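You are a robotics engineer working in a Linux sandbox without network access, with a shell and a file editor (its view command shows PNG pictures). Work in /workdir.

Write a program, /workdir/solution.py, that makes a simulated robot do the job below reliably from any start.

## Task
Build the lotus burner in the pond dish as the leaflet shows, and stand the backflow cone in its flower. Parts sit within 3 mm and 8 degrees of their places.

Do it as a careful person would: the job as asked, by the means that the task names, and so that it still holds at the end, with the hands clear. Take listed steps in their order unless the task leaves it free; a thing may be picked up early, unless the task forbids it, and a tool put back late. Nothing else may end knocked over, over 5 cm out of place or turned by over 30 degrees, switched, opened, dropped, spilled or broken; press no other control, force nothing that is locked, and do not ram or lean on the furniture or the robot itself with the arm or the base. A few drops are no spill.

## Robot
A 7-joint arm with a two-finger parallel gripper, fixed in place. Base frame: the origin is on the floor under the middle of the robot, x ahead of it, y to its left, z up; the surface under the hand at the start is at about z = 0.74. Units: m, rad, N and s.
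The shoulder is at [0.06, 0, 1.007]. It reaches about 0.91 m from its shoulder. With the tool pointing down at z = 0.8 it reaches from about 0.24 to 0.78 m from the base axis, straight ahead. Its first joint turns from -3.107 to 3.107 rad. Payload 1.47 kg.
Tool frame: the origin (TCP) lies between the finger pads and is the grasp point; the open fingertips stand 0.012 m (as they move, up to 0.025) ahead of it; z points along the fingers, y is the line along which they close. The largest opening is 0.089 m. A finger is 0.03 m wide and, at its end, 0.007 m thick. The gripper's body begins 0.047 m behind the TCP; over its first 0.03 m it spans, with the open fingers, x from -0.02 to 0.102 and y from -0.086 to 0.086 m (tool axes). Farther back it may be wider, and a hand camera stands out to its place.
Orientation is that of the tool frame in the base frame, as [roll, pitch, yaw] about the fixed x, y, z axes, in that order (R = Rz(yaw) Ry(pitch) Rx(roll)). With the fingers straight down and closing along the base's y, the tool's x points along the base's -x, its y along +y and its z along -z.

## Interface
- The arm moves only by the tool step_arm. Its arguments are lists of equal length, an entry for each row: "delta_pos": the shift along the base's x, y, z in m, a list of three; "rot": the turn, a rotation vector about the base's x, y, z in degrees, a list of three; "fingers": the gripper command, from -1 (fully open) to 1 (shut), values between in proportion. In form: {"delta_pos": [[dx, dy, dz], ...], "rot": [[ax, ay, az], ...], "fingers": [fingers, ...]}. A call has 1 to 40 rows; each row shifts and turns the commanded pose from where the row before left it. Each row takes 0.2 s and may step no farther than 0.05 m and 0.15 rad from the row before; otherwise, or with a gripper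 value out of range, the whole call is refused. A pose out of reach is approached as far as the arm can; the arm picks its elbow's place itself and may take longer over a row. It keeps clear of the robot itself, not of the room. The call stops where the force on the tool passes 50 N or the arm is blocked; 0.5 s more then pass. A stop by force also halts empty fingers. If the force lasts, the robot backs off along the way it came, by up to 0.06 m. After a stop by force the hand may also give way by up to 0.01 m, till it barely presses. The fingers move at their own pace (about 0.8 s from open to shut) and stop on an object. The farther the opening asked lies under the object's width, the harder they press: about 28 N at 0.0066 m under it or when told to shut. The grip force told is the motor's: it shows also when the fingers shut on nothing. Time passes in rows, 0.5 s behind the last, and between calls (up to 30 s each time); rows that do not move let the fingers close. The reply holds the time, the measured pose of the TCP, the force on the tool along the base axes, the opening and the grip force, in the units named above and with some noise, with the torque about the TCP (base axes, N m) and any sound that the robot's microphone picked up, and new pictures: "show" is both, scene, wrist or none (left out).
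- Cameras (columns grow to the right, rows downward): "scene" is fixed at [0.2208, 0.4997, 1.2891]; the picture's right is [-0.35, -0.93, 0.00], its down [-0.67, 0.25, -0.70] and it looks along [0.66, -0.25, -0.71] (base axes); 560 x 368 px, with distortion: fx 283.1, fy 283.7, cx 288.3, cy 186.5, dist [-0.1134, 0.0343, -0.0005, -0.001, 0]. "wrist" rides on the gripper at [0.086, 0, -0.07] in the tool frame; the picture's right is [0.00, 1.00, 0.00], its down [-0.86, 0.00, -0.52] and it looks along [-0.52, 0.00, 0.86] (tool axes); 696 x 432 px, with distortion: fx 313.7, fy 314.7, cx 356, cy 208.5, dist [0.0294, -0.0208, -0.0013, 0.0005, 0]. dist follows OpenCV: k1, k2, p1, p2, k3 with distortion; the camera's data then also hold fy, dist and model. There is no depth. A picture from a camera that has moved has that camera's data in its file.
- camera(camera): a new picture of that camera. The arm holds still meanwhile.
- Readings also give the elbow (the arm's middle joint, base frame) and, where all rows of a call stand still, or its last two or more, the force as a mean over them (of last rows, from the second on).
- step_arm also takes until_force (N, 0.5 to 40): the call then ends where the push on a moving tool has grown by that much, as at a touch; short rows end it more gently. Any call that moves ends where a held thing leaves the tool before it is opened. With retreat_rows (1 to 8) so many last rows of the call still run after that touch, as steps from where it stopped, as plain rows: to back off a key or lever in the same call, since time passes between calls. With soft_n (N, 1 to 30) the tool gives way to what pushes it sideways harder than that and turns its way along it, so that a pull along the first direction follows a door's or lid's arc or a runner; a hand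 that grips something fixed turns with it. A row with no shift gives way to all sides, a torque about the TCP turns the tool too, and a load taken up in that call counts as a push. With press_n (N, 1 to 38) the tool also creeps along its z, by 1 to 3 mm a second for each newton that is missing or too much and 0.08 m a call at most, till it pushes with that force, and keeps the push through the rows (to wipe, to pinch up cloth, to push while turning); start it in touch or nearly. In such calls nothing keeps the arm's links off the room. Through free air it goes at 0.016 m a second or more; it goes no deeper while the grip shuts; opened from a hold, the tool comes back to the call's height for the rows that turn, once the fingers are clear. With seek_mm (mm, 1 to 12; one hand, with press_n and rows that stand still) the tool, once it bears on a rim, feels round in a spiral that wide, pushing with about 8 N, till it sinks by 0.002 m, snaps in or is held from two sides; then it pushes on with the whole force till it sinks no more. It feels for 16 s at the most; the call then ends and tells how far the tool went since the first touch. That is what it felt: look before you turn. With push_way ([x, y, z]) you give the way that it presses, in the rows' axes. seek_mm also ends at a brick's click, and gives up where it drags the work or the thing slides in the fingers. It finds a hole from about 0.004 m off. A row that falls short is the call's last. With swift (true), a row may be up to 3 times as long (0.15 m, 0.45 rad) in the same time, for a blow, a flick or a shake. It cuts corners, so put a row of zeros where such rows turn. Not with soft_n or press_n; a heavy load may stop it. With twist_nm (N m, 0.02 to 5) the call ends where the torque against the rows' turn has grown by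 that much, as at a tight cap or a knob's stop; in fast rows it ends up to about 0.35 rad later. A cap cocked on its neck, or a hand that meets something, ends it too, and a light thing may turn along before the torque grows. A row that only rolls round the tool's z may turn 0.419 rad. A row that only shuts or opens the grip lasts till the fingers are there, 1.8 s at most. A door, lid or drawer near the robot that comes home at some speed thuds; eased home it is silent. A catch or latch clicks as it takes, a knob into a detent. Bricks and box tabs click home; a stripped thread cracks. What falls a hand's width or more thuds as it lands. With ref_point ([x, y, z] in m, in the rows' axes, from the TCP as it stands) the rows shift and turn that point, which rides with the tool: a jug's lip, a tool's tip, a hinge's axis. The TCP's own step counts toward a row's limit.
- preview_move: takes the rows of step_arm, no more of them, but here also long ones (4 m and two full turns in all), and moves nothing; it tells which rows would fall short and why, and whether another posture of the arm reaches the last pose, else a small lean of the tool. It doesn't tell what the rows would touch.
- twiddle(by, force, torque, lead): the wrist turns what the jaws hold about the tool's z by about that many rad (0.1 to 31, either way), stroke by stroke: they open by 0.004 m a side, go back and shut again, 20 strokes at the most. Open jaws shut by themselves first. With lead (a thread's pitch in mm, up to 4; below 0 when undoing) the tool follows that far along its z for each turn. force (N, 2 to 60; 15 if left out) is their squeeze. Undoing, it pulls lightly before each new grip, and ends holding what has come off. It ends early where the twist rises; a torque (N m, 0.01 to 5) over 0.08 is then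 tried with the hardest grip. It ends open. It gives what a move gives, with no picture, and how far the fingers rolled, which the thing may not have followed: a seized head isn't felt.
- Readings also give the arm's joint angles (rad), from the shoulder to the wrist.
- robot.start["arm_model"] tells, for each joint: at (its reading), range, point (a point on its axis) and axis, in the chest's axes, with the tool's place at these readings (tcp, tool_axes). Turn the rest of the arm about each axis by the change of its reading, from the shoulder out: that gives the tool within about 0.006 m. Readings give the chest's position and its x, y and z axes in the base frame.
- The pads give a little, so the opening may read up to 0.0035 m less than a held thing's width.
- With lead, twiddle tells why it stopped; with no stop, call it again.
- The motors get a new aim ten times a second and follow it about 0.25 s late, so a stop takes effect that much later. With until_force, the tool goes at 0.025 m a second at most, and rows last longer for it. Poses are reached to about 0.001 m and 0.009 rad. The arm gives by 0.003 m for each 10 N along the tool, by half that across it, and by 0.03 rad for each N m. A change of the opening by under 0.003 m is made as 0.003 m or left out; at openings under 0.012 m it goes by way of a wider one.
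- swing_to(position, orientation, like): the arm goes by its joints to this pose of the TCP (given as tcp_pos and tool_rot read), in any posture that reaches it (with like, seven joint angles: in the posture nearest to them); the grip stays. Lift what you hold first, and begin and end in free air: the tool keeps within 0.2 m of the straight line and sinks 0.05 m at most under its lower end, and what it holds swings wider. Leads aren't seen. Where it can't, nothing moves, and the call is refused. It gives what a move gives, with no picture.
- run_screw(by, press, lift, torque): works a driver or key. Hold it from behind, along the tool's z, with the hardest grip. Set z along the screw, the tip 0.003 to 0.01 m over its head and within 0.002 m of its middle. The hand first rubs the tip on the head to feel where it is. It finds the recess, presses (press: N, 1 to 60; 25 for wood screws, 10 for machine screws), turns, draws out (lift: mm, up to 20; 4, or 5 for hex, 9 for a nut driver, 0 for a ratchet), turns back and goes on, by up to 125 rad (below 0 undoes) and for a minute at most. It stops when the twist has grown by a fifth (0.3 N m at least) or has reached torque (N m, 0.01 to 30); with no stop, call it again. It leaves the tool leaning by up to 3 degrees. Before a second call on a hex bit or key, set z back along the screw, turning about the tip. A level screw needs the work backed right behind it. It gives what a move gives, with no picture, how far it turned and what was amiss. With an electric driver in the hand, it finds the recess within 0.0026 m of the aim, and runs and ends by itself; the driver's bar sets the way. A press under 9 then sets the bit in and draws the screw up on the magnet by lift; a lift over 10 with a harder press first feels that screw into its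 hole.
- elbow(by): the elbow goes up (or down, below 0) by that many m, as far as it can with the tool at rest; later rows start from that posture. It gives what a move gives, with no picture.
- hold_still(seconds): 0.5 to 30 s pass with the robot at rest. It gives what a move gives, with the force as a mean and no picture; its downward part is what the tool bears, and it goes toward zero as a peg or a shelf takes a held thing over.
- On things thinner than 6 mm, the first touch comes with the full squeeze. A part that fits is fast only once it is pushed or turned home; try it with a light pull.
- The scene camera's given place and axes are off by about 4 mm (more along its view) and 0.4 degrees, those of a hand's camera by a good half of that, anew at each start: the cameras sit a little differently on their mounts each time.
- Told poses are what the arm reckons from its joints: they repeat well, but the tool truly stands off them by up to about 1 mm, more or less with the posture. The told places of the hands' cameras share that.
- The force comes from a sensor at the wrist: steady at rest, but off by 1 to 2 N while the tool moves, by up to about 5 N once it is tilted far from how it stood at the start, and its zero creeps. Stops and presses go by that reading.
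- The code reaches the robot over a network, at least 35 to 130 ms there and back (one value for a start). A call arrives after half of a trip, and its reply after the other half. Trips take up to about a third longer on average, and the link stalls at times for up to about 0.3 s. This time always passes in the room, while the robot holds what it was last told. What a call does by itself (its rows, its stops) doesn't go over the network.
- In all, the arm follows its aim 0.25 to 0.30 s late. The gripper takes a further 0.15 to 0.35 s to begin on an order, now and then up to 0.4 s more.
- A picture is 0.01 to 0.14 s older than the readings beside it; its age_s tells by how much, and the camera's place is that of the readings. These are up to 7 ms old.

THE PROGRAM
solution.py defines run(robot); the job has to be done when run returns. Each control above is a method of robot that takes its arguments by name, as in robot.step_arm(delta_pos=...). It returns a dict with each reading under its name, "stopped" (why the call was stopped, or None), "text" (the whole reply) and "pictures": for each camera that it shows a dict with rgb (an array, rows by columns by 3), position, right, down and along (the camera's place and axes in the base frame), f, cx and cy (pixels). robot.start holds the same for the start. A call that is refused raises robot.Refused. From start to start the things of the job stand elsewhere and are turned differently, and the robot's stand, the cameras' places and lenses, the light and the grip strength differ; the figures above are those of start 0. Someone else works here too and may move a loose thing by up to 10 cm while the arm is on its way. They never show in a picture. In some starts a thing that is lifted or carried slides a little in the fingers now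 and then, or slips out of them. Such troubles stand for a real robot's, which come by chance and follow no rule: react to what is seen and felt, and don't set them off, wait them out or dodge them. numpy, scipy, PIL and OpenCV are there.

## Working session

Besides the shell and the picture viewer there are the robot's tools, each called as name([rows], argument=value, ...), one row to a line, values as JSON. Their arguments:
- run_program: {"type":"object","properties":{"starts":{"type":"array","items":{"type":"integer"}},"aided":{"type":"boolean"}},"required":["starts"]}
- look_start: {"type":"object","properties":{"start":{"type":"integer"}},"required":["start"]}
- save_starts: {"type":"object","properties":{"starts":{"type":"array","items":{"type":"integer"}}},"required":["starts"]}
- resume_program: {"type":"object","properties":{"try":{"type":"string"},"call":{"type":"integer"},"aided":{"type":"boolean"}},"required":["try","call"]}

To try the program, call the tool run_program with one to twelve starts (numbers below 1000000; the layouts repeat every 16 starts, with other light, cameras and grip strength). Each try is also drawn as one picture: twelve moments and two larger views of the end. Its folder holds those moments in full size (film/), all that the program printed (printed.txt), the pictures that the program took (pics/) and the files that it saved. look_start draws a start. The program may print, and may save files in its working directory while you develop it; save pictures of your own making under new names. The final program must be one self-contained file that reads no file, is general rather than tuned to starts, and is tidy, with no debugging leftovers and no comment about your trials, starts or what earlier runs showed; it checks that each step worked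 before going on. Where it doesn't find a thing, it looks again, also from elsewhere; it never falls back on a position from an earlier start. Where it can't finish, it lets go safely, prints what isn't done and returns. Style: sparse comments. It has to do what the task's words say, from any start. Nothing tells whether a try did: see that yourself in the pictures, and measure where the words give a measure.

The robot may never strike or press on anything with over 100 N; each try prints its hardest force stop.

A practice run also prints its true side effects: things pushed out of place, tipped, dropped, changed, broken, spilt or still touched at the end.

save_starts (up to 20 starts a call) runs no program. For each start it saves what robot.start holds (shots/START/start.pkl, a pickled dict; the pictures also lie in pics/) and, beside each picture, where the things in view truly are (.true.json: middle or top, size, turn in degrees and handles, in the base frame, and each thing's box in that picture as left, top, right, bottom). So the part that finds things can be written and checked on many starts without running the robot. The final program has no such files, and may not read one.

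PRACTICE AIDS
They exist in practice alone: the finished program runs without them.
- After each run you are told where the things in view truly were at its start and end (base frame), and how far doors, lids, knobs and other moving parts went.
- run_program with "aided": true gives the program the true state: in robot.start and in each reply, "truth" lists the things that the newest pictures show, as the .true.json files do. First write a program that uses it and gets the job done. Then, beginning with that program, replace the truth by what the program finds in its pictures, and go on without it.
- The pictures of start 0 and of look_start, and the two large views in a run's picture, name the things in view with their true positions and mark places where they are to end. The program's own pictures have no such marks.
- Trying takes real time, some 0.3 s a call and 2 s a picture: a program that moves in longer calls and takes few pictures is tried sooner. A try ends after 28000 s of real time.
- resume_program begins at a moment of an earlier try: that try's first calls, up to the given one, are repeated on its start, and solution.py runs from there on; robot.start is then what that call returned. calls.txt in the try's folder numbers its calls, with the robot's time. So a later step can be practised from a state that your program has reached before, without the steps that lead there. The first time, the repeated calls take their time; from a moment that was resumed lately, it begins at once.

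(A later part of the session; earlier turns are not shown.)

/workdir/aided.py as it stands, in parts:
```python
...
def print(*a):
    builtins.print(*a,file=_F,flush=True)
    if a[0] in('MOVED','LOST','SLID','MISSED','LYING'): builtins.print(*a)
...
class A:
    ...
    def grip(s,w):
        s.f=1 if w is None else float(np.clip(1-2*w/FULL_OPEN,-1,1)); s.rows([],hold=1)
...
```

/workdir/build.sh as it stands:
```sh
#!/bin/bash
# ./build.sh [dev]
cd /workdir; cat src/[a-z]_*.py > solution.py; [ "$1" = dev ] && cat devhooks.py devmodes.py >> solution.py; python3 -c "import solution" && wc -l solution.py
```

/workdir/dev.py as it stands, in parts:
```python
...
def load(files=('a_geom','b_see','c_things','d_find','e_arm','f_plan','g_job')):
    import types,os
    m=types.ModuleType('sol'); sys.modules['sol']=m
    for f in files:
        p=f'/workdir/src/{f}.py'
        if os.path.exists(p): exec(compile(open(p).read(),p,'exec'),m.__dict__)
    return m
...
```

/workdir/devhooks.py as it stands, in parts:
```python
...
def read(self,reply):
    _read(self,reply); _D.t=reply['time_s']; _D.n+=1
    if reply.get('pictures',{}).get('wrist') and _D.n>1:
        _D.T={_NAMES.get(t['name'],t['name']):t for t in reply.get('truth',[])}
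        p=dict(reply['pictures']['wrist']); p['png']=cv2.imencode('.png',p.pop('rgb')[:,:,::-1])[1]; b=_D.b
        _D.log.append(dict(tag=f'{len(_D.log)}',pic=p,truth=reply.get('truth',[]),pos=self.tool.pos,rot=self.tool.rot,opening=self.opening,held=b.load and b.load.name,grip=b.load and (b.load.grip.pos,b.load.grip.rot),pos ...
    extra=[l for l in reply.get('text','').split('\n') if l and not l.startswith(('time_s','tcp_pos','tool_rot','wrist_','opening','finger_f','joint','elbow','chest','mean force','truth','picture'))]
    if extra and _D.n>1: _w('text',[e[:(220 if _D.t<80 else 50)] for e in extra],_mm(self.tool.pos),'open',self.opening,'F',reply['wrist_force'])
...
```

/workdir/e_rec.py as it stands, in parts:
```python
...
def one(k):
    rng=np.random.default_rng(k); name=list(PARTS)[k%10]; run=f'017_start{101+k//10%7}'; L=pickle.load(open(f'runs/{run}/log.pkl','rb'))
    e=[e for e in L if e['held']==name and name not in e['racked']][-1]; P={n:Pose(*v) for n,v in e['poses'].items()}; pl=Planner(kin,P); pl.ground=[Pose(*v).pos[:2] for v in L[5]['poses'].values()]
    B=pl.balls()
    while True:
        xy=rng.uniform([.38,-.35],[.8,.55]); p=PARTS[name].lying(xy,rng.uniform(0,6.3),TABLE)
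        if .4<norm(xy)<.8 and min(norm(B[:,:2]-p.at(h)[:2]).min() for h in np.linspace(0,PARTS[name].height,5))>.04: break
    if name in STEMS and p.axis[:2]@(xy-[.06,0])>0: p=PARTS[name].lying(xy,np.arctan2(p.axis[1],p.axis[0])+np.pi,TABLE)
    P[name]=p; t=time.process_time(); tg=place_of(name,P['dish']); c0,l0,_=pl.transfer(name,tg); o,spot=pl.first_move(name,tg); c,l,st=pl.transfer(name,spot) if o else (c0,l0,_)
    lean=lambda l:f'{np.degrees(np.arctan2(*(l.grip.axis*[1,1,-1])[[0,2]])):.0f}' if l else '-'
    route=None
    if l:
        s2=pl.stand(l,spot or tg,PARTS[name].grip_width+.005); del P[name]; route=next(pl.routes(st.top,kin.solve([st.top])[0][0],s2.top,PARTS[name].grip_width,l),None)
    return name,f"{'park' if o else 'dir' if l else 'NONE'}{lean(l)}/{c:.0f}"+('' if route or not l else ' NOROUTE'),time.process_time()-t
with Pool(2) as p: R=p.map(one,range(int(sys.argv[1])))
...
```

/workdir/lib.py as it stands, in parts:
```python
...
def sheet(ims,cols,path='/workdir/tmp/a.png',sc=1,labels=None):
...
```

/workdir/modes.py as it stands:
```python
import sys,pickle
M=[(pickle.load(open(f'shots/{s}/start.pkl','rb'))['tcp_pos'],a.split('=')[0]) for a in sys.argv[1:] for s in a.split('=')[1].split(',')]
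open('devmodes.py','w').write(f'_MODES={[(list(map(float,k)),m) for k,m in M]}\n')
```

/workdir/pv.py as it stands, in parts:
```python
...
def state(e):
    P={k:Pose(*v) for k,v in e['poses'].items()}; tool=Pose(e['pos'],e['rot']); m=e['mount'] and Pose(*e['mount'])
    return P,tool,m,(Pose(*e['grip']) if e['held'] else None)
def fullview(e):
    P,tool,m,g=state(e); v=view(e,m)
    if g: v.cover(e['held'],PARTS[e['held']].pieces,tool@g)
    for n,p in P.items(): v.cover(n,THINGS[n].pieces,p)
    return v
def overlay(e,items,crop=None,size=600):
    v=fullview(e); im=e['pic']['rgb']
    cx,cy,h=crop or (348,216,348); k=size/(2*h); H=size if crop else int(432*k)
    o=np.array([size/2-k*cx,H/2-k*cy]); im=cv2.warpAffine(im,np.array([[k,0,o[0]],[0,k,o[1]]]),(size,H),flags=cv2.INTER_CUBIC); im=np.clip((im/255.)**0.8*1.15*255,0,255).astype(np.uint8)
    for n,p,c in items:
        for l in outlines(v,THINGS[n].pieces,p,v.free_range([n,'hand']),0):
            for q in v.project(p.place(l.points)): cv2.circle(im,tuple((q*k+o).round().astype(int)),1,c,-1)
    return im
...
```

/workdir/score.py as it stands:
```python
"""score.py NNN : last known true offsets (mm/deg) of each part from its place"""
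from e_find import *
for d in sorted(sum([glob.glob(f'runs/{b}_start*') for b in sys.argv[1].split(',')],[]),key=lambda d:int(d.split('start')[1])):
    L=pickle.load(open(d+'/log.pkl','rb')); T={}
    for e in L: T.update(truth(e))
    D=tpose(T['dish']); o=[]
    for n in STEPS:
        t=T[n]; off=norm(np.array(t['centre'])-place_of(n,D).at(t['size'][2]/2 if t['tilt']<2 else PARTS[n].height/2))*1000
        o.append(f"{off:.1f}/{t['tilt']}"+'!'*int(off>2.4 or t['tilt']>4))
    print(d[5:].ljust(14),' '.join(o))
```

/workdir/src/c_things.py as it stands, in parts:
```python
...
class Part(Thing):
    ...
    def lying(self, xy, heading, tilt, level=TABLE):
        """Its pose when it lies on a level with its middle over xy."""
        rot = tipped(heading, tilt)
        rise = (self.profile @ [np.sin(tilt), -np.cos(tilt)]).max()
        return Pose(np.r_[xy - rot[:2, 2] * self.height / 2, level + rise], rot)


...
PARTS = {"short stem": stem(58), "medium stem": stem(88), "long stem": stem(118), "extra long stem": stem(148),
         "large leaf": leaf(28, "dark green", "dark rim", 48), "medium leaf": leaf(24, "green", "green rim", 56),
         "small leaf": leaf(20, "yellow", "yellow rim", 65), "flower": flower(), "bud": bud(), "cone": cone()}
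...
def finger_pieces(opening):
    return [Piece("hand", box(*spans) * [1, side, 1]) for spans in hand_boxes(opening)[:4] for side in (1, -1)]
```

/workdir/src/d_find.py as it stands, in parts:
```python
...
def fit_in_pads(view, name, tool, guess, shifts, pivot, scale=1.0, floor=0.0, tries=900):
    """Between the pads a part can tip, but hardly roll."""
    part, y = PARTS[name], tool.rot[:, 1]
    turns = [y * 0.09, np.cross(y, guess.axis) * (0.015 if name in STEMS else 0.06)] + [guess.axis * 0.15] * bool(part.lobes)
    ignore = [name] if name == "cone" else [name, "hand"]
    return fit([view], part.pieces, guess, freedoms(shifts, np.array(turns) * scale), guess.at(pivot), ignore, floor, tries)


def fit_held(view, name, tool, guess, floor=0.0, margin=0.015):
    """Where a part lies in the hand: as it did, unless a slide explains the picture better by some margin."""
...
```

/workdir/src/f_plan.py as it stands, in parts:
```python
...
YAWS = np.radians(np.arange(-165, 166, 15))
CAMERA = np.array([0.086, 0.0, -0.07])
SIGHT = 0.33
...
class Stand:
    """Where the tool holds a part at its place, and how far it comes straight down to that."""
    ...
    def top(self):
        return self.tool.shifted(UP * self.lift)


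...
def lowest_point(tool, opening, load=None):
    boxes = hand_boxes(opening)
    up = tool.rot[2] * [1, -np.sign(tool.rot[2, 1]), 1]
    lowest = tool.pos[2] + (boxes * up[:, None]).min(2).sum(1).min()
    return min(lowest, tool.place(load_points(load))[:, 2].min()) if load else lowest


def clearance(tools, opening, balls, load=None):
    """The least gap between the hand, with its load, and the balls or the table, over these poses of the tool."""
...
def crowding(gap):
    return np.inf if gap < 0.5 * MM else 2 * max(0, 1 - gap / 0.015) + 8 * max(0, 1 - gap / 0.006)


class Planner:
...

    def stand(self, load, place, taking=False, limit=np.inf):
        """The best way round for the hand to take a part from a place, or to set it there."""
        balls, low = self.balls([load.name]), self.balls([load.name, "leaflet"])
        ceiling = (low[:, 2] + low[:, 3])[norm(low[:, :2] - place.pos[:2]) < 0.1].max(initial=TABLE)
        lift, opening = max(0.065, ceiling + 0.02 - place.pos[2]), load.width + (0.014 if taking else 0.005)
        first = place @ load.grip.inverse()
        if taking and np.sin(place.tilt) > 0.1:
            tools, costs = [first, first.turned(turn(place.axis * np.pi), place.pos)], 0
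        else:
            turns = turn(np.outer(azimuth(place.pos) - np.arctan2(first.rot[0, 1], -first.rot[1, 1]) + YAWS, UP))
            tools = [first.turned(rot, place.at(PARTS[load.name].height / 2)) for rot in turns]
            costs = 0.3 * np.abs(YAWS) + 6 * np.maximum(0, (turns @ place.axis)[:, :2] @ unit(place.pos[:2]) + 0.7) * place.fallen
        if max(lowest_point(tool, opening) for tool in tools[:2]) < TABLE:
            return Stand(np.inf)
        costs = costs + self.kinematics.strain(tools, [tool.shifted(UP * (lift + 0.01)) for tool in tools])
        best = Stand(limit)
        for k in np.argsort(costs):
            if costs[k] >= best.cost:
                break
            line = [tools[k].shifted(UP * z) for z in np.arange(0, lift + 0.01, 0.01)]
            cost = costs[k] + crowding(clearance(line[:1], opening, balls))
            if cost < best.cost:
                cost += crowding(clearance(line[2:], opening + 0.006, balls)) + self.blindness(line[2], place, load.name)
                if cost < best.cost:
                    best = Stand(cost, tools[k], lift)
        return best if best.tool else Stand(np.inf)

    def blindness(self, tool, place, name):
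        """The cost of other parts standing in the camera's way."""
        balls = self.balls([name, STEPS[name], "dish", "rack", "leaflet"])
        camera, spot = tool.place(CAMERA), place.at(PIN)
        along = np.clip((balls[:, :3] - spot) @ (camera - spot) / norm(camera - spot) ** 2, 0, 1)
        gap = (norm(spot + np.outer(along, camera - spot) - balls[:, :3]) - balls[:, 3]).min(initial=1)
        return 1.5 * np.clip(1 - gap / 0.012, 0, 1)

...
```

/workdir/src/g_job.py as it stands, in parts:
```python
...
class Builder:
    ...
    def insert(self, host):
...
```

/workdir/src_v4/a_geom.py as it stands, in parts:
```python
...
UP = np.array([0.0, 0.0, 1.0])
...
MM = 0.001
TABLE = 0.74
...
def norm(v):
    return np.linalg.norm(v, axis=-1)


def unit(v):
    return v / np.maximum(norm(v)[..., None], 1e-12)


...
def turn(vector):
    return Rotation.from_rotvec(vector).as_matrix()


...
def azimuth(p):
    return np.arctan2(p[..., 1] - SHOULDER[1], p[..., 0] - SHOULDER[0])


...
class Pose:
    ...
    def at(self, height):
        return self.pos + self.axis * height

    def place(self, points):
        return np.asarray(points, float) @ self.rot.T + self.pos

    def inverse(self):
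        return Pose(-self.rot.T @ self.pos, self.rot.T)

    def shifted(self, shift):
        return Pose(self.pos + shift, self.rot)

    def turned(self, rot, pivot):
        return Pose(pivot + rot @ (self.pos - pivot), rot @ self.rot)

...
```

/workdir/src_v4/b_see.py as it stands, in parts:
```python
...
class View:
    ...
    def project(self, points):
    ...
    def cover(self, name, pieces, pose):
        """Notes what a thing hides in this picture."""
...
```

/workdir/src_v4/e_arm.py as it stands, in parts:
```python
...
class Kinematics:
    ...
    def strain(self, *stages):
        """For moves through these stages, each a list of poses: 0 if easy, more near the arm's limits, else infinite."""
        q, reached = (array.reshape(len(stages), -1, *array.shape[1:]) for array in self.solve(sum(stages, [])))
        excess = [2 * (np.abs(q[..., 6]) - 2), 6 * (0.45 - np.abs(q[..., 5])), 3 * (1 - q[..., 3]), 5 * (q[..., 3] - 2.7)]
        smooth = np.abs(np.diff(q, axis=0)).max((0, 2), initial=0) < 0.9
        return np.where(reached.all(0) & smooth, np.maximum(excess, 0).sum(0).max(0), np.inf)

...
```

```bash
cd /workdir && cat > ed.py <<'E'
def sub(p,pairs):
    s=open(p).read()
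    for a,b in pairs:
        assert s.count(a)==1,(p,a,s.count(a))
        s=s.replace(a,b)
    open(p,'w').write(s)
def between(p,a,b,new):
    s=open(p).read(); i=s.index(a); j=s.index(b,i); open(p,'w').write(s[:i]+new+s[j:])
E
python3 - <<'E'
from ed import *
between('src/f_plan.py','    def stand(self','    def blindness(','''    def stands(self, load, place, taking):
        """The ways round that the hand may have for taking a part from a place, or for setting it there."""
        balls, first = self.balls([load.name, "leaflet"]), place @ load.grip.inverse()
        ceiling = (balls[:, 2] + balls[:, 3])[norm(balls[:, :2] - place.pos[:2]) < 0.1].max(initial=TABLE)
        lift = max(0.065, ceiling + 0.02 - place.pos[2])
        if taking and np.sin(place.tilt) > 0.1:
            return [Stand(6 * abs(np.sin(roll)) + cost, first.turned(turn(place.axis * roll), place.pos), height)
                    for roll in ROLLS for cost, height in ((0, lift), (3, 0.05))]
        turns = turn(np.outer(azimuth(place.pos) - np.arctan2(first.rot[0, 1], -first.rot[1, 1]) + YAWS, UP))
        top_away = np.maximum(0, (turns @ place.axis)[:, :2] @ unit(place.pos[:2]) + 0.7) * place.fallen
        middle = place.at(PARTS[load.name].height / 2)
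        return [Stand(cost, first.turned(rot, middle), lift) for cost, rot in zip(0.3 * np.abs(YAWS) + 6 * top_away, turns)]

    def stand(self, load, place, taking=False, limit=np.inf):
        """The best of these ways, weighing the arm's ease, the room round the hand and the camera's sight."""
        balls, opening, best = self.balls([load.name]), load.width + (0.014 if taking else 0.005), Stand(limit)
        stands = [stand for stand in self.stands(load, place, taking) if lowest_point(stand.tool, opening) > TABLE]
        if stands:
            strains = self.kinematics.strain([stand.tool for stand in stands], [stand.top.shifted(UP * 0.01) for stand in stands])
            costs = strains + [stand.cost for stand in stands]
            for k in np.argsort(costs):
                if costs[k] >= best.cost:
                    break
                line = [stands[k].tool.shifted(UP * z) for z in np.arange(0, stands[k].lift + 0.01, 0.01)]
                cost = costs[k] + crowding(clearance(line[:1], opening, balls))
                if cost < best.cost:
                    cost += crowding(clearance(line[2:], opening + 0.006, balls)) + self.blindness(line[2], place, load.name)
                    if cost < best.cost:
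                        best = Stand(cost, stands[k].tool, stands[k].lift)
        return best if best.tool else Stand(np.inf)

''')
sub('src/f_plan.py',[('CAMERA = np','ROLLS = np.radians([0, 12, -12, 24, -24, 180, 168, -168, 156, -156])\nCAMERA = np')])
s=open('e_rec.py').read()
s=s.replace("p=PARTS[name].lying(xy,rng.uniform(0,6.3),TABLE)","p=PARTS[name].lying(xy,rng.uniform(0,6.3),PARTS[name].rest)").replace("+np.pi,TABLE)","+np.pi,np.pi/2)")
s=s.replace("s2=pl.stand(l,spot or tg,PARTS[name].grip_width+.005)","s2=pl.stand(l,spot or tg)").replace("PARTS[name].grip_width,l)","l.width,l)").replace("{'park' if o else 'dir' if l else 'NONE'}","{'NONE' if not l else 'lay' if o and spot.fallen else 'park' if o else 'dir'}")
s=s.replace("[.8,.55]","[.88,.55]").replace(".4<norm(xy)<.8 ",".4<norm(xy)<.86 ").replace(">.04: break",">.02: break").replace("/{c:.0f}\"","/{c:.0f}\"+('' if l else f'r{norm(xy):.2f}')")
open('e_rec.py','w').write(s)
E
./build.sh; export OMP_NUM_THREADS=1 OPENBLAS_NUM_THREADS=1; timeout 280 python3 e_heap.py 019_start120 019_start123 019_start113 019_start114| grep -v extra; timeout 290 python3 e_rec.py 120
```

```text
1530 solution.py
019_start120 bud          views 7 sup 0.66/281 err [ 0.1 -1.1  1.6] tilt 85/84 6s | lay 13.5 hold 30 tooltilt 5 6s
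019_start123 flower       views 5 sup 0.57/151 err [ 1.8 -0.1  0.3] tilt 179/180 9s | lay 22.1 hold 31 tooltilt 40 0s
019_start113 short stem   views 7 sup 0.63/339 err [ 1.  -0.7  1.6] tilt 93/87 6s | dir 5.6 hold 36 tooltilt 45 2s
019_start114 large leaf   views 5 sup 0.84/89 err [0.2 1.3 0.4] tilt 0/0 0s | dir 0.2 hold 27 tooltilt 8 0s
019_start114 medium stem  views 7 sup 0.49/254 err [-0.2 -0.1  0.9] tilt 67/112 6s | park 11.0 hold 66 tooltilt 11 8s
short stem       dir-36/17 dir-48/19 dir-36/18 dir-48/18 dir-36/18 dir60/18 dir-54/18 dir-42/18 dir-36/17 dir-48/19 dir-36/18 dir-42/18 max 1s
medium stem      dir-66/17 park78/16 park72/17 NONE-/infr0.67 dir78/16 NONE-/infr0.85 park78/15 park72/15 park78/16 park78/14 NONE-/infr0.85 dir78/16 max 3s
long stem        dir78/15 dir-66/17 dir78/15 park78/13 park72/15 park78/15 park78/13 dir78/15 dir78/14 dir78/16 park78/13 park78/13 max 2s
extra long stem  dir78/15 dir78/15 dir-66/17 dir78/18 dir78/15 dir78/14 dir72/16 dir78/14 dir78/13 dir78/15 dir78/14 dir78/14 max 2s
large leaf       dir78/4 dir0/12 dir-30/1 dir12/1 dir6/3 dir18/1 dir60/2 dir0/1 dir48/7 dir-36/1 dir12/1 dir-30/1 max 10s
medium leaf      dir-54/1 dir18/2 dir-54/2 dir54/8 dir-60/2 dir18/2 dir18/2 dir-54/1 dir-60/2 dir78/5 dir60/9 dir36/2 max 9s
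small leaf       dir-60/3 dir54/3 dir42/3 dir66/2 dir78/10 dir78/6 dir-66/3 dir42/3 dir54/3 dir-60/3 dir54/3 dir42/3 max 6s
flower           dir48/2 dir-48/3 dir-66/3 dir-66/3 dir54/3 dir-66/4 dir-66/3 dir-66/6 dir78/15 dir-66/3 dir54/6 dir30/3 max 8s
bud              park78/7 dir42/8 park78/9 dir48/8 dir78/8 dir78/8 dir48/9 park54/7 dir42/8 park78/8 dir48/8 dir78/8 max 6s
cone             park-36/21 park-36/22 lay90/16 lay90/7 park-36/22 park-42/24 lay80/13 park-36/22 lay90/10 NONE-/infr0.65 NONE-/infr0.77 lay90/6 max 4s
```

save_starts(starts=[136,137,138,139,140,141])

```text
shots/136: start.pkl, pics/000_scene.true.json, pics/000_wrist.true.json
shots/137: start.pkl, pics/000_scene.true.json, pics/000_wrist.true.json
shots/138: start.pkl, pics/000_scene.true.json, pics/000_wrist.true.json
shots/139: start.pkl, pics/000_scene.true.json, pics/000_wrist.true.json
shots/140: start.pkl, pics/000_scene.true.json, pics/000_wrist.true.json
shots/141: start.pkl, pics/000_scene.true.json, pics/000_wrist.true.json
```

```bash
cd /workdir && python3 modes.py short_stem@C+bud@T=113 medium_stem@T+cone@C=114 small_leaf@C+flower@T=118 bud@T+extra_long_stem@L=120 large_leaf@C+cone@T=121 flower@C+bud@C=123 short_stem@T+medium_leaf@C+cone@T=136 large_leaf@T+long_stem@C=137 medium_stem@C+small_leaf@T=138 extra_long_stem@T+bud@L=139 long_stem@T+flower@T+cone@T=140 short_stem@L+large_leaf@T+bud@C=141 && ./build.sh dev
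```

```text
1644 solution.py
```

run_program(starts=[113,114,118,120,121,123,136,137,138,139,140,141], aided=true)

```text
start 113: the program ran to its end; ended at 568 s after 320 calls; force stops 0; side effects: none; picture: runs/022_start113/film.png
truly, at the start (base frame, m): pond dish middle [0.588, 0.171, 0.757], turned -4.0 degrees; short stem middle [0.572, 0.454, 0.775], turned -109.0 degrees; large lotus leaf middle [0.673, -0.217, 0.754], turned 69.0 degrees; medium stem middle [0.616, 0.582, 0.79], turned -109.0 degrees; medium lotus leaf middle [0.398, 0.018, 0.754], turned -130.0 degrees; long stem middle [0.558, 0.412, 0.805], turned -109.0 degrees; small lotus leaf middle [0.543, -0.003, 0.754], turned 12.0 degrees; extra long stem middle [0.601, 0.539, 0.82], turned -109.0 degrees; lotus flower middle [0.563, -0.119, 0.758], turned -109.0 degrees; lotus bud middle [0.683, 0.43, 0.78], turned -139.0 degrees; backflow cone middle [0.763, -0.127, 0.757], turned 149.0 degrees; stem rack middle [0.587, 0.497, 0.75], turned -109.0 degrees
truly, at the end (base frame, m): pond dish middle [0.588, 0.171, 0.757], turned -4.0 degrees; short stem middle [0.615, 0.133, 0.789], turned 162.0 degrees; large lotus leaf middle [0.615, 0.133, 0.818], turned 102.0 degrees; medium lotus leaf middle [0.632, 0.175, 0.848], turned -115.0 degrees; long stem middle [0.604, 0.21, 0.819], turned 155.0 degrees; small lotus leaf middle [0.604, 0.21, 0.878], turned 33.0 degrees; extra long stem middle [0.56, 0.202, 0.834], turned -147.0 degrees; lotus flower middle [0.56, 0.202, 0.912], turned -74.0 degrees; lotus bud middle [0.535, 0.158, 0.8], turned 171.0 degrees; backflow cone middle [0.56, 0.202, 0.933], turned -179.0 degrees; stem rack middle [0.587, 0.497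, 0.75], turned -109.0 degrees
Trouble: the short stem is not in the fingers.
Trouble: the bud is not in the fingers.
The lotus burner is built and the cone stands in its flower.

start 114: the program ran to its end; ended at 507 s after 302 calls; force stops 0; side effects: none; picture: runs/022_start114/film.png
truly, at the start (base frame, m): pond dish middle [0.533, -0.01, 0.757], turned 37.0 degrees; short stem middle [0.525, 0.226, 0.775], turned -72.0 degrees; large lotus leaf middle [0.776, -0.072, 0.754], turned -139.0 degrees; medium stem middle [0.482, 0.354, 0.79], turned -72.0 degrees; medium lotus leaf middle [0.544, -0.302, 0.754], turned 152.0 degrees; long stem middle [0.54, 0.183, 0.805], turned -72.0 degrees; small lotus leaf middle [0.761, -0.218, 0.754], turned 13.0 degrees; extra long stem middle [0.497, 0.311, 0.82], turned -72.0 degrees; lotus flower middle [0.662, -0.253, 0.758], turned -65.0 degrees; lotus bud middle [0.664, 0.32, 0.78], turned 115.0 degrees; backflow cone middle [0.569, -0.373, 0.757], turned -16.0 degrees; stem rack middle [0.511, 0.268, 0.75], turned -72.0 degrees
truly, at the end (base frame, m): pond dish middle [0.533, -0.01, 0.757], turned 37.0 degrees; short stem middle [0.578, -0.02, 0.789], turned -25.0 degrees; large lotus leaf middle [0.578, -0.02, 0.818], turned -136.0 degrees; medium stem middle [0.563, 0.022, 0.804], turned 45.0 degrees; medium lotus leaf middle [0.563, 0.022, 0.848], turned -174.0 degrees; long stem middle [0.519, 0.03, 0.819], turned -103.0 degrees; small lotus leaf middle [0.518, 0.031, 0.878], turned 34.0 degrees; extra long stem middle [0.491, -0.005, 0.834], turned 133.0 degrees; lotus flower middle [0.491, -0.004, 0.912], turned -45.0 degrees; lotus bud middle [0.501, -0.054, 0.8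], turned 112.0 degrees; backflow cone middle [0.493, -0.005, 0.931], turned 97.0 degrees; stem rack middle [0.511, 0.269, 0.75], turned -71.0 degrees
Trouble: the medium stem is not in the fingers.
Trouble: the cone is not in the fingers.
The lotus burner is built and the cone stands in its flower.

start 118: the program ran to its end; ended at 795 s after 467 calls; force stops 0; side effects: none; picture: runs/022_start118/film.png
truly, at the start (base frame, m): pond dish middle [0.697, 0.059, 0.757], turned -8.0 degrees; short stem middle [0.606, 0.328, 0.775], turned -90.0 degrees; large lotus leaf middle [0.643, -0.234, 0.754], turned 82.0 degrees; medium stem middle [0.606, 0.463, 0.79], turned -90.0 degrees; medium lotus leaf middle [0.514, -0.021, 0.754], turned 134.0 degrees; long stem middle [0.605, 0.283, 0.805], turned -90.0 degrees; small lotus leaf middle [0.515, 0.199, 0.754], turned 101.0 degrees; extra long stem middle [0.606, 0.418, 0.82], turned -90.0 degrees; lotus flower middle [0.409, -0.063, 0.758], turned 180.0 degrees; lotus bud middle [0.462, 0.39, 0.78], turned 175.0 degrees
truly, at the end (base frame, m): pond dish middle [0.698, 0.059, 0.757], turned -9.0 degrees; large lotus leaf middle [0.722, 0.019, 0.818], turned 104.0 degrees; medium stem middle [0.742, 0.059, 0.804], turned -66.0 degrees; medium lotus leaf middle [0.742, 0.059, 0.848], turned -159.0 degrees; long stem middle [0.717, 0.097, 0.819], turned 91.0 degrees; small lotus leaf middle [0.717, 0.097, 0.878], turned -78.0 degrees; extra long stem middle [0.673, 0.092, 0.834], turned -119.0 degrees; lotus flower middle [0.674, 0.092, 0.912], turned -171.0 degrees; lotus bud middle [0.644, 0.051, 0.8], turned 1.0 degrees; backflow cone middle [0.674, 0.092, 0.933], turned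 -150.0 degrees; stem rack middle [0.606, 0.373, 0.75], turned -90.0 degrees
Trouble: the small leaf is not in the fingers.
Trouble: the small leaf does not go into its place.
Trouble: the flower is not in the fingers.
The lotus burner is built and the cone stands in its flower.

start 120: the program ran to its end; ended at 590 s after 331 calls; force stops 0; side effects: none; picture: runs/022_start120/film.png
truly, at the start (base frame, m): pond dish middle [0.661, 0.147, 0.757], turned -86.0 degrees; short stem middle [0.587, 0.369, 0.775], turned -105.0 degrees; large lotus leaf middle [0.389, -0.135, 0.754], turned 177.0 degrees; medium stem middle [0.623, 0.499, 0.79], turned -105.0 degrees; medium lotus leaf middle [0.607, -0.289, 0.754], turned 32.0 degrees; long stem middle [0.575, 0.325, 0.805], turned -105.0 degrees; small lotus leaf middle [0.729, -0.003, 0.754], turned 180.0 degrees; extra long stem middle [0.611, 0.456, 0.82], turned -105.0 degrees; lotus flower middle [0.597, -0.112, 0.758], turned 29.0 degrees; lotus bud middle [0.73, 0.292, 0.78], turned 157.0 degrees; backflow cone middle [0.681, 0.018, 0.757], turned -98.0 degrees; stem rack middle [0.599, 0.412, 0.75], turned -105.0 degrees
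truly, at the end (base frame, m): pond dish middle [0.661, 0.147, 0.757], turned -86.0 degrees; large lotus leaf middle [0.627, 0.115, 0.818], turned -149.0 degrees; medium stem middle [0.672, 0.105, 0.804], turned -153.0 degrees; medium lotus leaf middle [0.672, 0.106, 0.848], turned 69.0 degrees; small lotus leaf middle [0.703, 0.137, 0.878], turned -168.0 degrees; extra long stem middle [0.688, 0.18, 0.834], turned 65.0 degrees; lotus flower middle [0.688, 0.181, 0.912], turned 56.0 degrees; lotus bud middle [0.642, 0.198, 0.8], turned 149.0 degrees; backflow cone middle [0.688, 0.181, 0.933], turned -129.0 degrees; stem rack middle [0.599, 0.412, 0.75], turned -105.0 degrees; leaflet middle [0.897, 0.379, 0.873], turned -92.0 degrees
Trouble: the bud is not in the fingers.
The lotus burner is built and the cone stands in its flower.

start 121: the program ran to its end; ended at 627 s after 384 calls; force stops 0; side effects: none; picture: runs/022_start121/film.png
truly, at the start (base frame, m): pond dish middle [0.549, -0.013, 0.757], turned 53.0 degrees; short stem middle [0.626, 0.219, 0.775], turned -92.0 degrees; large lotus leaf middle [0.715, -0.278, 0.754], turned -175.0 degrees; medium stem middle [0.631, 0.354, 0.79], turned -92.0 degrees; medium lotus leaf middle [0.818, -0.074, 0.754], turned 79.0 degrees; long stem middle [0.625, 0.174, 0.805], turned -92.0 degrees; small lotus leaf middle [0.692, -0.354, 0.754], turned 92.0 degrees; extra long stem middle [0.629, 0.309, 0.82], turned -92.0 degrees; lotus flower middle [0.516, -0.445, 0.758], turned -111.0 degrees; lotus bud middle [0.443, 0.17, 0.78], turned 46.0 degrees; backflow cone middle [0.504, -0.188, 0.757], turned 94.0 degrees
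truly, at the end (base frame, m): pond dish middle [0.549, -0.013, 0.757], turned 53.0 degrees; large lotus leaf middle [0.596, -0.012, 0.818], turned -171.0 degrees; medium stem middle [0.569, 0.025, 0.804], turned -106.0 degrees; medium lotus leaf middle [0.57, 0.025, 0.848], turned 88.0 degrees; long stem middle [0.525, 0.021, 0.819], turned -107.0 degrees; small lotus leaf middle [0.525, 0.021, 0.878], turned 124.0 degrees; extra long stem middle [0.508, -0.02, 0.834], turned 132.0 degrees; lotus flower middle [0.508, -0.02, 0.912], turned -70.0 degrees; lotus bud middle [0.53, -0.064, 0.8], turned -46.0 degrees; backflow cone middle [0.508, -0.02, 0.933], turned -67.0 degrees; stem rack middle [0.628, 0.264, 0.75], turned -92.0 degrees
Trouble: the large leaf is not in the fingers.
Trouble: the cone is not in the fingers.
The lotus burner is built and the cone stands in its flower.

start 123: the program ran to its end; ended at 672 s after 325 calls; force stops 0; side effects: none; picture: runs/022_start123/film.png
truly, at the start (base frame, m): pond dish middle [0.665, 0.131, 0.757], turned -95.0 degrees; short stem middle [0.501, 0.391, 0.775], turned -119.0 degrees; large lotus leaf middle [0.879, -0.024, 0.754], turned -143.0 degrees; medium stem middle [0.567, 0.508, 0.79], turned -119.0 degrees; medium lotus leaf middle [0.67, -0.082, 0.754], turned -8.0 degrees; long stem middle [0.479, 0.351, 0.805], turned -119.0 degrees; small lotus leaf middle [0.627, -0.267, 0.754], turned -146.0 degrees; extra long stem middle [0.545, 0.469, 0.82], turned -119.0 degrees; lotus flower middle [0.657, -0.014, 0.758], turned -83.0 degrees; lotus bud middle [0.713, 0.348, 0.78], turned -83.0 degrees; backflow cone middle [0.569, -0.116, 0.757], turned 69.0 degrees
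truly, at the end (base frame, m): pond dish middle [0.665, 0.131, 0.757], turned -95.0 degrees; short stem middle [0.627, 0.105, 0.789], turned 165.0 degrees; large lotus leaf middle [0.626, 0.105, 0.818], turned -136.0 degrees; medium stem middle [0.668, 0.088, 0.804], turned 174.0 degrees; medium lotus leaf middle [0.669, 0.088, 0.848], turned 37.0 degrees; long stem middle [0.704, 0.115, 0.819], turned -118.0 degrees; small lotus leaf middle [0.704, 0.115, 0.878], turned -111.0 degrees; extra long stem middle [0.697, 0.159, 0.834], turned -74.0 degrees; lotus flower middle [0.656, 0.151, 0.771], turned -98.0 degrees; lotus bud middle [0.713, 0.348, 0.78], turned -83.0 degrees; backflow cone middle [0.569, -0.116, 0.757], turned 69.0 degrees
Trouble: the flower is not in the fingers.
Trouble: there is no way to take the flower to its place.
Trouble: there is no way to take the flower to its place.
Trouble: there is no way to take the flower to its place.
Trouble: there is no way to take the flower to its place.
Trouble: there is no way to take the flower to its place.
Trouble: there is no way to take the flower to its place.
Trouble: there is no way to take the flower to its place.
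Not done: the flower can't be put in its place. Not in place: flower, bud, cone.

start 136: the program ran to its end; ended at 813 s after 340 calls; force stops 0; side effects: none; picture: runs/022_start136/film.png
truly, at the start (base frame, m): pond dish middle [0.661, 0.147, 0.757], turned -86.0 degrees; short stem middle [0.587, 0.369, 0.775], turned -105.0 degrees; large lotus leaf middle [0.389, -0.135, 0.754], turned 177.0 degrees; medium stem middle [0.623, 0.499, 0.79], turned -105.0 degrees; medium lotus leaf middle [0.607, -0.289, 0.754], turned 32.0 degrees; long stem middle [0.575, 0.325, 0.805], turned -105.0 degrees; small lotus leaf middle [0.729, -0.003, 0.754], turned 180.0 degrees; extra long stem middle [0.611, 0.456, 0.82], turned -105.0 degrees; lotus flower middle [0.597, -0.112, 0.758], turned 29.0 degrees; lotus bud middle [0.73, 0.292, 0.78], turned 157.0 degrees; backflow cone middle [0.681, 0.018, 0.757], turned -98.0 degrees; stem rack middle [0.599, 0.412, 0.75], turned -105.0 degrees
truly, at the end (base frame, m): pond dish middle [0.661, 0.147, 0.757], turned -86.0 degrees; short stem middle [0.628, 0.115, 0.789], turned -125.0 degrees; large lotus leaf middle [0.628, 0.114, 0.818], turned -149.0 degrees; medium stem middle [0.672, 0.105, 0.804], turned 57.0 degrees; medium lotus leaf middle [0.635, 0.109, 0.84], turned 63.0 degrees; small lotus leaf middle [0.729, -0.003, 0.754], turned 180.0 degrees; lotus flower middle [0.597, -0.112, 0.758], turned 29.0 degrees; lotus bud middle [0.73, 0.292, 0.78], turned 157.0 degrees; backflow cone middle [0.681, 0.018, 0.757], turned -98.0 degrees
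Trouble: the short stem is not in the fingers.
Trouble: the medium leaf is not in the fingers.
Trouble: the medium leaf is nowhere to be seen.
Trouble: the medium leaf is nowhere to be seen.
Trouble: the medium leaf is nowhere to be seen.
Trouble: the medium leaf is nowhere to be seen.
Trouble: the medium leaf is nowhere to be seen.
Trouble: the medium leaf is nowhere to be seen.
Trouble: the medium leaf is nowhere to be seen.
Not done: the medium leaf can't be put in its place. Not in place: medium leaf, long stem, small leaf, extra long stem, flower, bud, cone.

start 137: the program ran to its end; ended at 525 s after 301 calls; force stops 0; side effects: none; picture: runs/022_start137/film.png
truly, at the start (base frame, m): pond dish middle [0.549, -0.013, 0.757], turned 53.0 degrees; short stem middle [0.626, 0.219, 0.775], turned -92.0 degrees; large lotus leaf middle [0.715, -0.278, 0.754], turned -175.0 degrees; medium stem middle [0.631, 0.354, 0.79], turned -92.0 degrees; medium lotus leaf middle [0.818, -0.074, 0.754], turned 79.0 degrees; long stem middle [0.625, 0.174, 0.805], turned -92.0 degrees; small lotus leaf middle [0.692, -0.354, 0.754], turned 92.0 degrees; extra long stem middle [0.629, 0.309, 0.82], turned -92.0 degrees; lotus flower middle [0.516, -0.445, 0.758], turned -111.0 degrees; lotus bud middle [0.443, 0.17, 0.78], turned 46.0 degrees; backflow cone middle [0.504, -0.188, 0.757], turned 94.0 degrees
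truly, at the end (base frame, m): pond dish middle [0.549, -0.013, 0.757], turned 53.0 degrees; short stem middle [0.596, -0.011, 0.789], turned -23.0 degrees; large lotus leaf middle [0.596, -0.011, 0.818], turned 150.0 degrees; medium stem middle [0.569, 0.025, 0.804], turned -106.0 degrees; medium lotus leaf middle [0.57, 0.025, 0.848], turned 87.0 degrees; long stem middle [0.525, 0.021, 0.819], turned -106.0 degrees; small lotus leaf middle [0.525, 0.021, 0.878], turned 124.0 degrees; extra long stem middle [0.508, -0.02, 0.834], turned 132.0 degrees; lotus flower middle [0.508, -0.021, 0.912], turned -64.0 degrees; lotus bud middle [0.531, -0.064, 0.8], turned -46.0 degrees; backflow cone middle [0.508, -0.021, 0.933], turned 115.0 degrees; stem rack middle [0.627, 0.264, 0.75], turned -92.0 degrees
Trouble: the large leaf is not in the fingers.
Trouble: the long stem is not in the fingers.
The lotus burner is built and the cone stands in its flower.

start 138: the program ran to its end; ended at 516 s after 282 calls; force stops 0; side effects: none; picture: runs/022_start138/film.png
truly, at the start (base frame, m): pond dish middle [0.638, 0.128, 0.757], turned -122.0 degrees; short stem middle [0.625, 0.351, 0.775], turned -86.0 degrees; large lotus leaf middle [0.829, -0.134, 0.754], turned 39.0 degrees; medium stem middle [0.615, 0.486, 0.79], turned -86.0 degrees; medium lotus leaf middle [0.558, -0.221, 0.754], turned 23.0 degrees; long stem middle [0.628, 0.307, 0.805], turned -86.0 degrees; small lotus leaf middle [0.634, -0.219, 0.754], turned -66.0 degrees; extra long stem middle [0.618, 0.441, 0.82], turned -86.0 degrees; lotus flower middle [0.553, -0.295, 0.758], turned 166.0 degrees; lotus bud middle [0.44, 0.417, 0.78], turned 50.0 degrees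; backflow cone middle [0.457, 0.029, 0.757], turned -99.0 degrees
truly, at the end (base frame, m): pond dish middle [0.638, 0.128, 0.757], turned -122.0 degrees; large lotus leaf middle [0.591, 0.122, 0.818], turned 92.0 degrees; medium lotus leaf middle [0.621, 0.088, 0.848], turned 86.0 degrees; long stem middle [0.665, 0.096, 0.819], turned -105.0 degrees; small lotus leaf middle [0.665, 0.096, 0.878], turned -111.0 degrees; extra long stem middle [0.679, 0.138, 0.834], turned -51.0 degrees; lotus flower middle [0.678, 0.139, 0.912], turned -151.0 degrees; lotus bud middle [0.652, 0.181, 0.8], turned 124.0 degrees; backflow cone middle [0.678, 0.139, 0.933], turned -91.0 degrees; stem rack middle [0.621, 0.396, 0.75], turned -86.0 degrees
Trouble: the medium stem is not in the fingers.
Trouble: the small leaf is not in the fingers.
The lotus burner is built and the cone stands in its flower.

start 139: the program ran to its end; ended at 789 s after 427 calls; force stops 0; side effects: none; picture: runs/022_start139/film.png
truly, at the start (base frame, m): pond dish middle [0.665, 0.131, 0.757], turned -95.0 degrees; short stem middle [0.501, 0.391, 0.775], turned -119.0 degrees; large lotus leaf middle [0.879, -0.024, 0.754], turned -143.0 degrees; medium stem middle [0.567, 0.508, 0.79], turned -119.0 degrees; medium lotus leaf middle [0.67, -0.082, 0.754], turned -8.0 degrees; long stem middle [0.479, 0.351, 0.805], turned -119.0 degrees; small lotus leaf middle [0.627, -0.267, 0.754], turned -146.0 degrees; extra long stem middle [0.545, 0.469, 0.82], turned -119.0 degrees; lotus flower middle [0.657, -0.014, 0.758], turned -83.0 degrees; lotus bud middle [0.713, 0.348, 0.78], turned -83.0 degrees; backflow cone middle [0.569, -0.116, 0.757], turned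 69.0 degrees
truly, at the end (base frame, m): pond dish middle [0.665, 0.131, 0.757], turned -95.0 degrees; short stem middle [0.627, 0.105, 0.789], turned 165.0 degrees; large lotus leaf middle [0.627, 0.105, 0.818], turned -42.0 degrees; medium stem middle [0.668, 0.088, 0.804], turned 174.0 degrees; medium lotus leaf middle [0.669, 0.088, 0.848], turned 7.0 degrees; long stem middle [0.704, 0.115, 0.819], turned -119.0 degrees; small lotus leaf middle [0.705, 0.114, 0.878], turned -111.0 degrees; extra long stem middle [0.697, 0.159, 0.834], turned -81.0 degrees; lotus flower middle [0.697, 0.159, 0.912], turned -127.0 degrees; lotus bud middle [0.703, 0.3, 0.749], turned -153.0 degrees; backflow cone middle [0.569, -0.116, 0.757], turned 69.0 degrees
Trouble: the extra long stem is not in the fingers.
Trouble: the bud is not in the fingers.
Trouble: the arm finds no clear way.
Trouble: the arm finds no clear way.
Trouble: the arm finds no clear way.
Trouble: the arm finds no clear way.
Trouble: the arm finds no clear way.
Trouble: the arm finds no clear way.
Trouble: the arm finds no clear way.
Not done: the bud can't be put in its place. Not in place: bud, cone.

start 140: the program ran to its end; ended at 1049 s after 570 calls; force stops 0; side effects: none; picture: runs/022_start140/film.png
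truly, at the start (base frame, m): pond dish middle [0.601, 0.122, 0.757], turned 133.0 degrees; short stem middle [0.615, 0.351, 0.775], turned -91.0 degrees; large lotus leaf middle [0.715, -0.121, 0.754], turned 100.0 degrees; medium stem middle [0.617, 0.486, 0.79], turned -91.0 degrees; medium lotus leaf middle [0.497, -0.109, 0.754], turned -84.0 degrees; long stem middle [0.614, 0.306, 0.805], turned -91.0 degrees; small lotus leaf middle [0.787, 0.097, 0.754], turned -166.0 degrees; extra long stem middle [0.616, 0.441, 0.82], turned -91.0 degrees; lotus flower middle [0.617, -0.144, 0.758], turned -159.0 degrees; lotus bud middle [0.703, 0.304, 0.78], turned -79.0 degrees; backflow cone middle [0.717, -0.182, 0.757], turned -19.0 degrees
truly, at the end (base frame, m): pond dish middle [0.601, 0.122, 0.757], turned 133.0 degrees; large lotus leaf middle [0.607, 0.169, 0.818], turned 158.0 degrees; medium stem middle [0.567, 0.149, 0.804], turned -100.0 degrees; medium lotus leaf middle [0.567, 0.149, 0.848], turned -54.0 degrees; long stem middle [0.563, 0.105, 0.819], turned 143.0 degrees; small lotus leaf middle [0.562, 0.104, 0.878], turned -164.0 degrees; extra long stem middle [0.6, 0.081, 0.834], turned -166.0 degrees; lotus flower middle [0.599, 0.08, 0.912], turned -133.0 degrees; lotus bud middle [0.648, 0.095, 0.8], turned 70.0 degrees; backflow cone middle [0.6, 0.08, 0.933], turned 165.0 degrees; stem rack middle [0.616, 0.396, 0.75], turned -91.0 degrees
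Trouble: the long stem is not in the fingers.
Trouble: the flower is not in the fingers.
Trouble: the bud can't be set down as it is held.
Trouble: the bud can't be set down as it is held.
Trouble: the cone is not in the fingers.
Trouble: there is no way to take the cone to its place.
The lotus burner is built and the cone stands in its flower.

start 141: the program ran to its end; ended at 1396 s after 671 calls; force stops 0; side effects: none; picture: runs/022_start141/film.png
truly, at the start (base frame, m): pond dish middle [0.628, 0.215, 0.757], turned -84.0 degrees; short stem middle [0.532, 0.467, 0.775], turned -97.0 degrees; large lotus leaf middle [0.459, 0.013, 0.754], turned 91.0 degrees; medium stem middle [0.548, 0.601, 0.79], turned -97.0 degrees; medium lotus leaf middle [0.643, -0.083, 0.754], turned 99.0 degrees; long stem middle [0.527, 0.423, 0.805], turned -97.0 degrees; small lotus leaf middle [0.756, -0.066, 0.754], turned 79.0 degrees; extra long stem middle [0.543, 0.557, 0.82], turned -97.0 degrees; lotus flower middle [0.543, 0.001, 0.758], turned -107.0 degrees; lotus bud middle [0.46, 0.282, 0.78], turned 85.0 degrees; backflow cone middle [0.573, -0.058, 0.757], turned -12.0 degrees
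truly, at the end (base frame, m): pond dish middle [0.628, 0.215, 0.757], turned -84.0 degrees; short stem middle [0.596, 0.181, 0.789], turned 39.0 degrees; large lotus leaf middle [0.595, 0.181, 0.818], turned 18.0 degrees; medium stem middle [0.64, 0.173, 0.804], turned -160.0 degrees; medium lotus leaf middle [0.64, 0.173, 0.848], turned 146.0 degrees; long stem middle [0.67, 0.206, 0.819], turned 17.0 degrees; small lotus leaf middle [0.669, 0.206, 0.878], turned 104.0 degrees; extra long stem middle [0.654, 0.248, 0.834], turned -47.0 degrees; lotus flower middle [0.654, 0.247, 0.912], turned -84.0 degrees; lotus bud middle [0.617, 0.289, 0.765], turned 68.0 degrees; backflow cone middle [0.573, -0.058, 0.757], turned -12.0 degrees
Trouble: the short stem does not go into its place.
Trouble: the short stem is nowhere to be seen.
Trouble: the short stem is nowhere to be seen.
Trouble: the short stem is nowhere to be seen.
Trouble: the arm finds no clear way.
Trouble: the large leaf is not in the fingers.
Trouble: the bud is not in the fingers.
Trouble: there is no way to take the bud to its place.
Trouble: there is no way to take the bud to its place.
Trouble: there is no way to take the bud to its place.
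Trouble: there is no way to take the bud to its place.
Trouble: there is no way to take the bud to its place.
Trouble: there is no way to take the bud to its place.
Trouble: there is no way to take the bud to its place.
Not done: the bud can't be put in its place. Not in place: bud, cone.
```

```bash
cd /workdir && export OMP_NUM_THREADS=1 OPENBLAS_NUM_THREADS=1; python3 score.py 022 | grep -v "123\|136" | cut -c1-150; sed -n '/add bud/,/add cone/p' runs/022_start140/trace.txt | grep -v "swing\|fit_flat\|forget" | cut -c1-140 | awk '{$1=$1};1' | head -75
```

```text
022_start113   0.4/0 0.7/0 0.4/0 0.8/0 0.2/0 0.6/0 0.1/0 0.1/0 0.8/0 0.1/0
022_start114   0.9/0 1.1/1 0.5/0 0.7/1 0.4/0 1.9/0 0.6/0 1.1/0 0.5/0 2.5/84!
022_start118   0.2/0 0.6/0 0.5/0 0.7/0 0.5/0 0.7/1 0.3/0 1.1/1 0.6/0 1.1/1
022_start120   0.9/0 0.7/0 1.1/1 1.8/1 0.3/1 1.3/1 1.1/1 2.1/1 0.8/0 2.1/1
022_start121   0.4/1 1.4/1 0.6/0 1.0/0 0.5/0 0.7/0 0.5/0 0.5/1 0.7/0 0.5/1
022_start137   0.4/0 0.6/1 0.6/0 1.0/0 0.5/0 0.7/0 0.5/0 1.5/1 0.7/0 1.5/1
022_start138   0.6/0 0.8/0 0.2/0 0.6/0 0.2/0 0.5/0 0.5/0 1.0/1 0.7/0 1.0/1
022_start140   0.5/0 0.7/0 0.6/0 0.7/0 0.8/0 1.0/1 0.8/0 1.3/1 0.5/0 0.4/1
022_start141   0.8/179! 0.7/1 0.5/0 0.7/1 0.9/0 0.6/1 0.3/0 0.9/0 44.1/84! 362.0/0!
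300 547.7 add bud
300 547.7 take bud [647.1 95.2 760.0]
304 555.9 PIC 86
304 555.9 fit_standing bud sup 0.69 seen 79 err[1.3 0.9 0.4] tilt 0.0/0
306 558.7 PIC 87
306 558.7 fit_standing bud sup 0.69 seen 92 err[1.2 0.5 0.3] tilt 0.0/0
308 562.2 PIC 88
308 562.2 fit_standing bud sup 0.62 seen 129 err[0.9 0.2 0.3] tilt 0.0/0
308 562.2 grasp
309 563.8 -> (0.0207, 'lean -16')
311 567.1 set_on 4
315 573.5 PIC 89
315 573.5 fit_held bud sup 0.57 seen 129 err[-0.3 -1.1 -0.8] tilt 0.2/0
316 574.7 insert 4
318 583.4 PIC 90
318 583.4 fit_held bud sup 0.43 seen 118 err[-0.5 -2.6 2.8] tilt 11.7/0 BAD
318 583.4 -> (False, '[-6.1 -7.5 23.6]')
319 586.8 EXC Trouble("the bud can't be set down as it is held")
319 586.8 EXC Trouble("the bud can't be set down as it is held")
319 586.8 put_down
320 587.7 park [614.9 307.5 746.0]
320 587.7 set_on [614.9 307.5 746.0]
322 590.3 PIC 91
322 590.3 fit_held bud sup 0.59 seen 129 err[-0.6 -0.4 -0.6] tilt 11.9/12
325 594.0 PIC 92
325 594.0 fit_held bud sup 0.56 seen 129 err[-0.0 0.6 -0.5] tilt 0.4/1
326 595.1 insert [614.9 307.5 746.0]
328 598.9 PIC 93
328 598.9 fit_held bud sup 0.57 seen 129 err[-0.0 -0.1 0.4] tilt 0.4/0
330 603.4 text ['stopped in row 13: the force on the tool changed b'] [618.7 304.5 827.0] open 0.0207 F [-0.3, -0.2, 0.3]
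330 603.4 gone_home [614.3 307.5 746.0]
331 604.2 PIC 94
331 604.2 fit_held bud sup 0.53 seen 110 err[0.2 0.8 -0.5] tilt 0.1/0
331 604.2 -> True
331 604.2 -> (True, '[0.3 -0.1 -0.0]')
331 604.2 let_go [614.3 307.5 746.0]
334 608.9 add bud
334 608.9 take bud [647.3 94.8 760.0]
337 613.8 PIC 95
337 613.8 fit_planted bud sup 0.65 seen 66 err[0.2 0.3 0.6] tilt 0.0/0
339 616.6 PIC 96
339 616.6 fit_planted bud sup 0.65 seen 78 err[0.1 0.5 0.6] tilt 0.1/0
341 620.2 PIC 97
341 620.2 fit_planted bud sup 0.55 seen 109 err[-0.1 -0.1 0.4] tilt 0.1/0
341 620.2 grasp
342 621.7 -> (0.0213, 'lean -16')
344 625.0 set_on 4
347 629.5 PIC 98
347 629.5 fit_held bud sup 0.59 seen 129 err[-0.8 -2.8 -0.1] tilt 0.5/0 BAD
348 630.7 insert 4
350 639.4 PIC 99
350 639.4 fit_held bud sup 0.43 seen 119 err[-0.7 -2.5 3.1] tilt 11.3/0 BAD
350 639.4 -> (False, '[-5.3 -6.5 23.4]')
351 642.8 EXC Trouble("the bud can't be set down as it is held")
351 642.8 EXC Trouble("the bud can't be set down as it is held")
351 642.8 put_down
352 643.7 park [614.3 307.2 746.0]
352 643.7 set_on [614.3 307.2 746.0]
354 646.3 PIC 100
354 646.3 fit_held bud sup 0.59 seen 130 err[-0.7 -1.0 -0.3] tilt 11.5/11
357 650.2 PIC 101
357 650.2 fit_held bud sup 0.58 seen 129 err[-0.5 -0.1 -0.7] tilt 0.2/0
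358 651.3 insert [614.3 307.2 746.0]
360 654.8 PIC 102
360 654.8 fit_held bud sup 0.57 seen 130 err[-0.0 -0.7 0.0] tilt 0.2/0
362 659.3 text ['stopped in row 13: the force on the tool changed b'] [619.5 304.9 827.3] open 0.0207 F [0.0, 0.2, 0.1]
362 659.3 gone_home [614.2 307.6 746.0]
363 660.2 PIC 103
363 660.2 fit_held bud sup 0.51 seen 109 err[0.1 -0.4 -0.5] tilt 0.2/0
363 660.2 -> True
363 660.2 -> (True, '[0.2 -0.2 -0.0]')
363 660.2 let_go [614.2 307.6 746.0]
366 665.2 add bud
366 665.2 take bud [647.3 94.8 760.0]
369 669.9 PIC 104
```

```bash
cd /workdir && export OMP_NUM_THREADS=1 OPENBLAS_NUM_THREADS=1; cat > tmp/d.py <<'E'
import sys; sys.path.insert(0,'/workdir')
from pv import *
L=log('022_start140'); ims=[]
for i in(89,90,99):
    e=L[i]; P,tool,m,g=state(e); v=fullview(e); v.cover('hand',finger_pieces(e['opening']),tool); guess=tool@g; n='bud'
    x,y,z=tool.rot.T; slides=np.array([2.5*x,2.5*z,.7*y])*MM; h=PARTS[n].grip_height
    kept=fit_in_pads(v,n,tool,guess,slides*[[.1],[.1],[.6]],h,.1,0,0); slid=fit_held(v,n,tool,guess); print(i,kept.support,kept.seen,slid.support,slid.seen)
    c=v.project(guess.at(.035)); ims+=[overlay(e,[],(*c,75),330),overlay(e,[(n,kept.pose,(255,0,0))],(*c,75),330),overlay(e,[(n,slid.pose,(255,0,0))],(*c,75),330)]
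sheet(ims[:6],3,'tmp/a.png')
E
python3 tmp/d.py
```

```text
89 0.5744001046386569 129.0 0.5744001046386569 129.0
90 0.39734446088692593 128.0 0.4330979172339092 118.0
99 0.40426934904604767 129.0 0.4275047364670043 119.0
```

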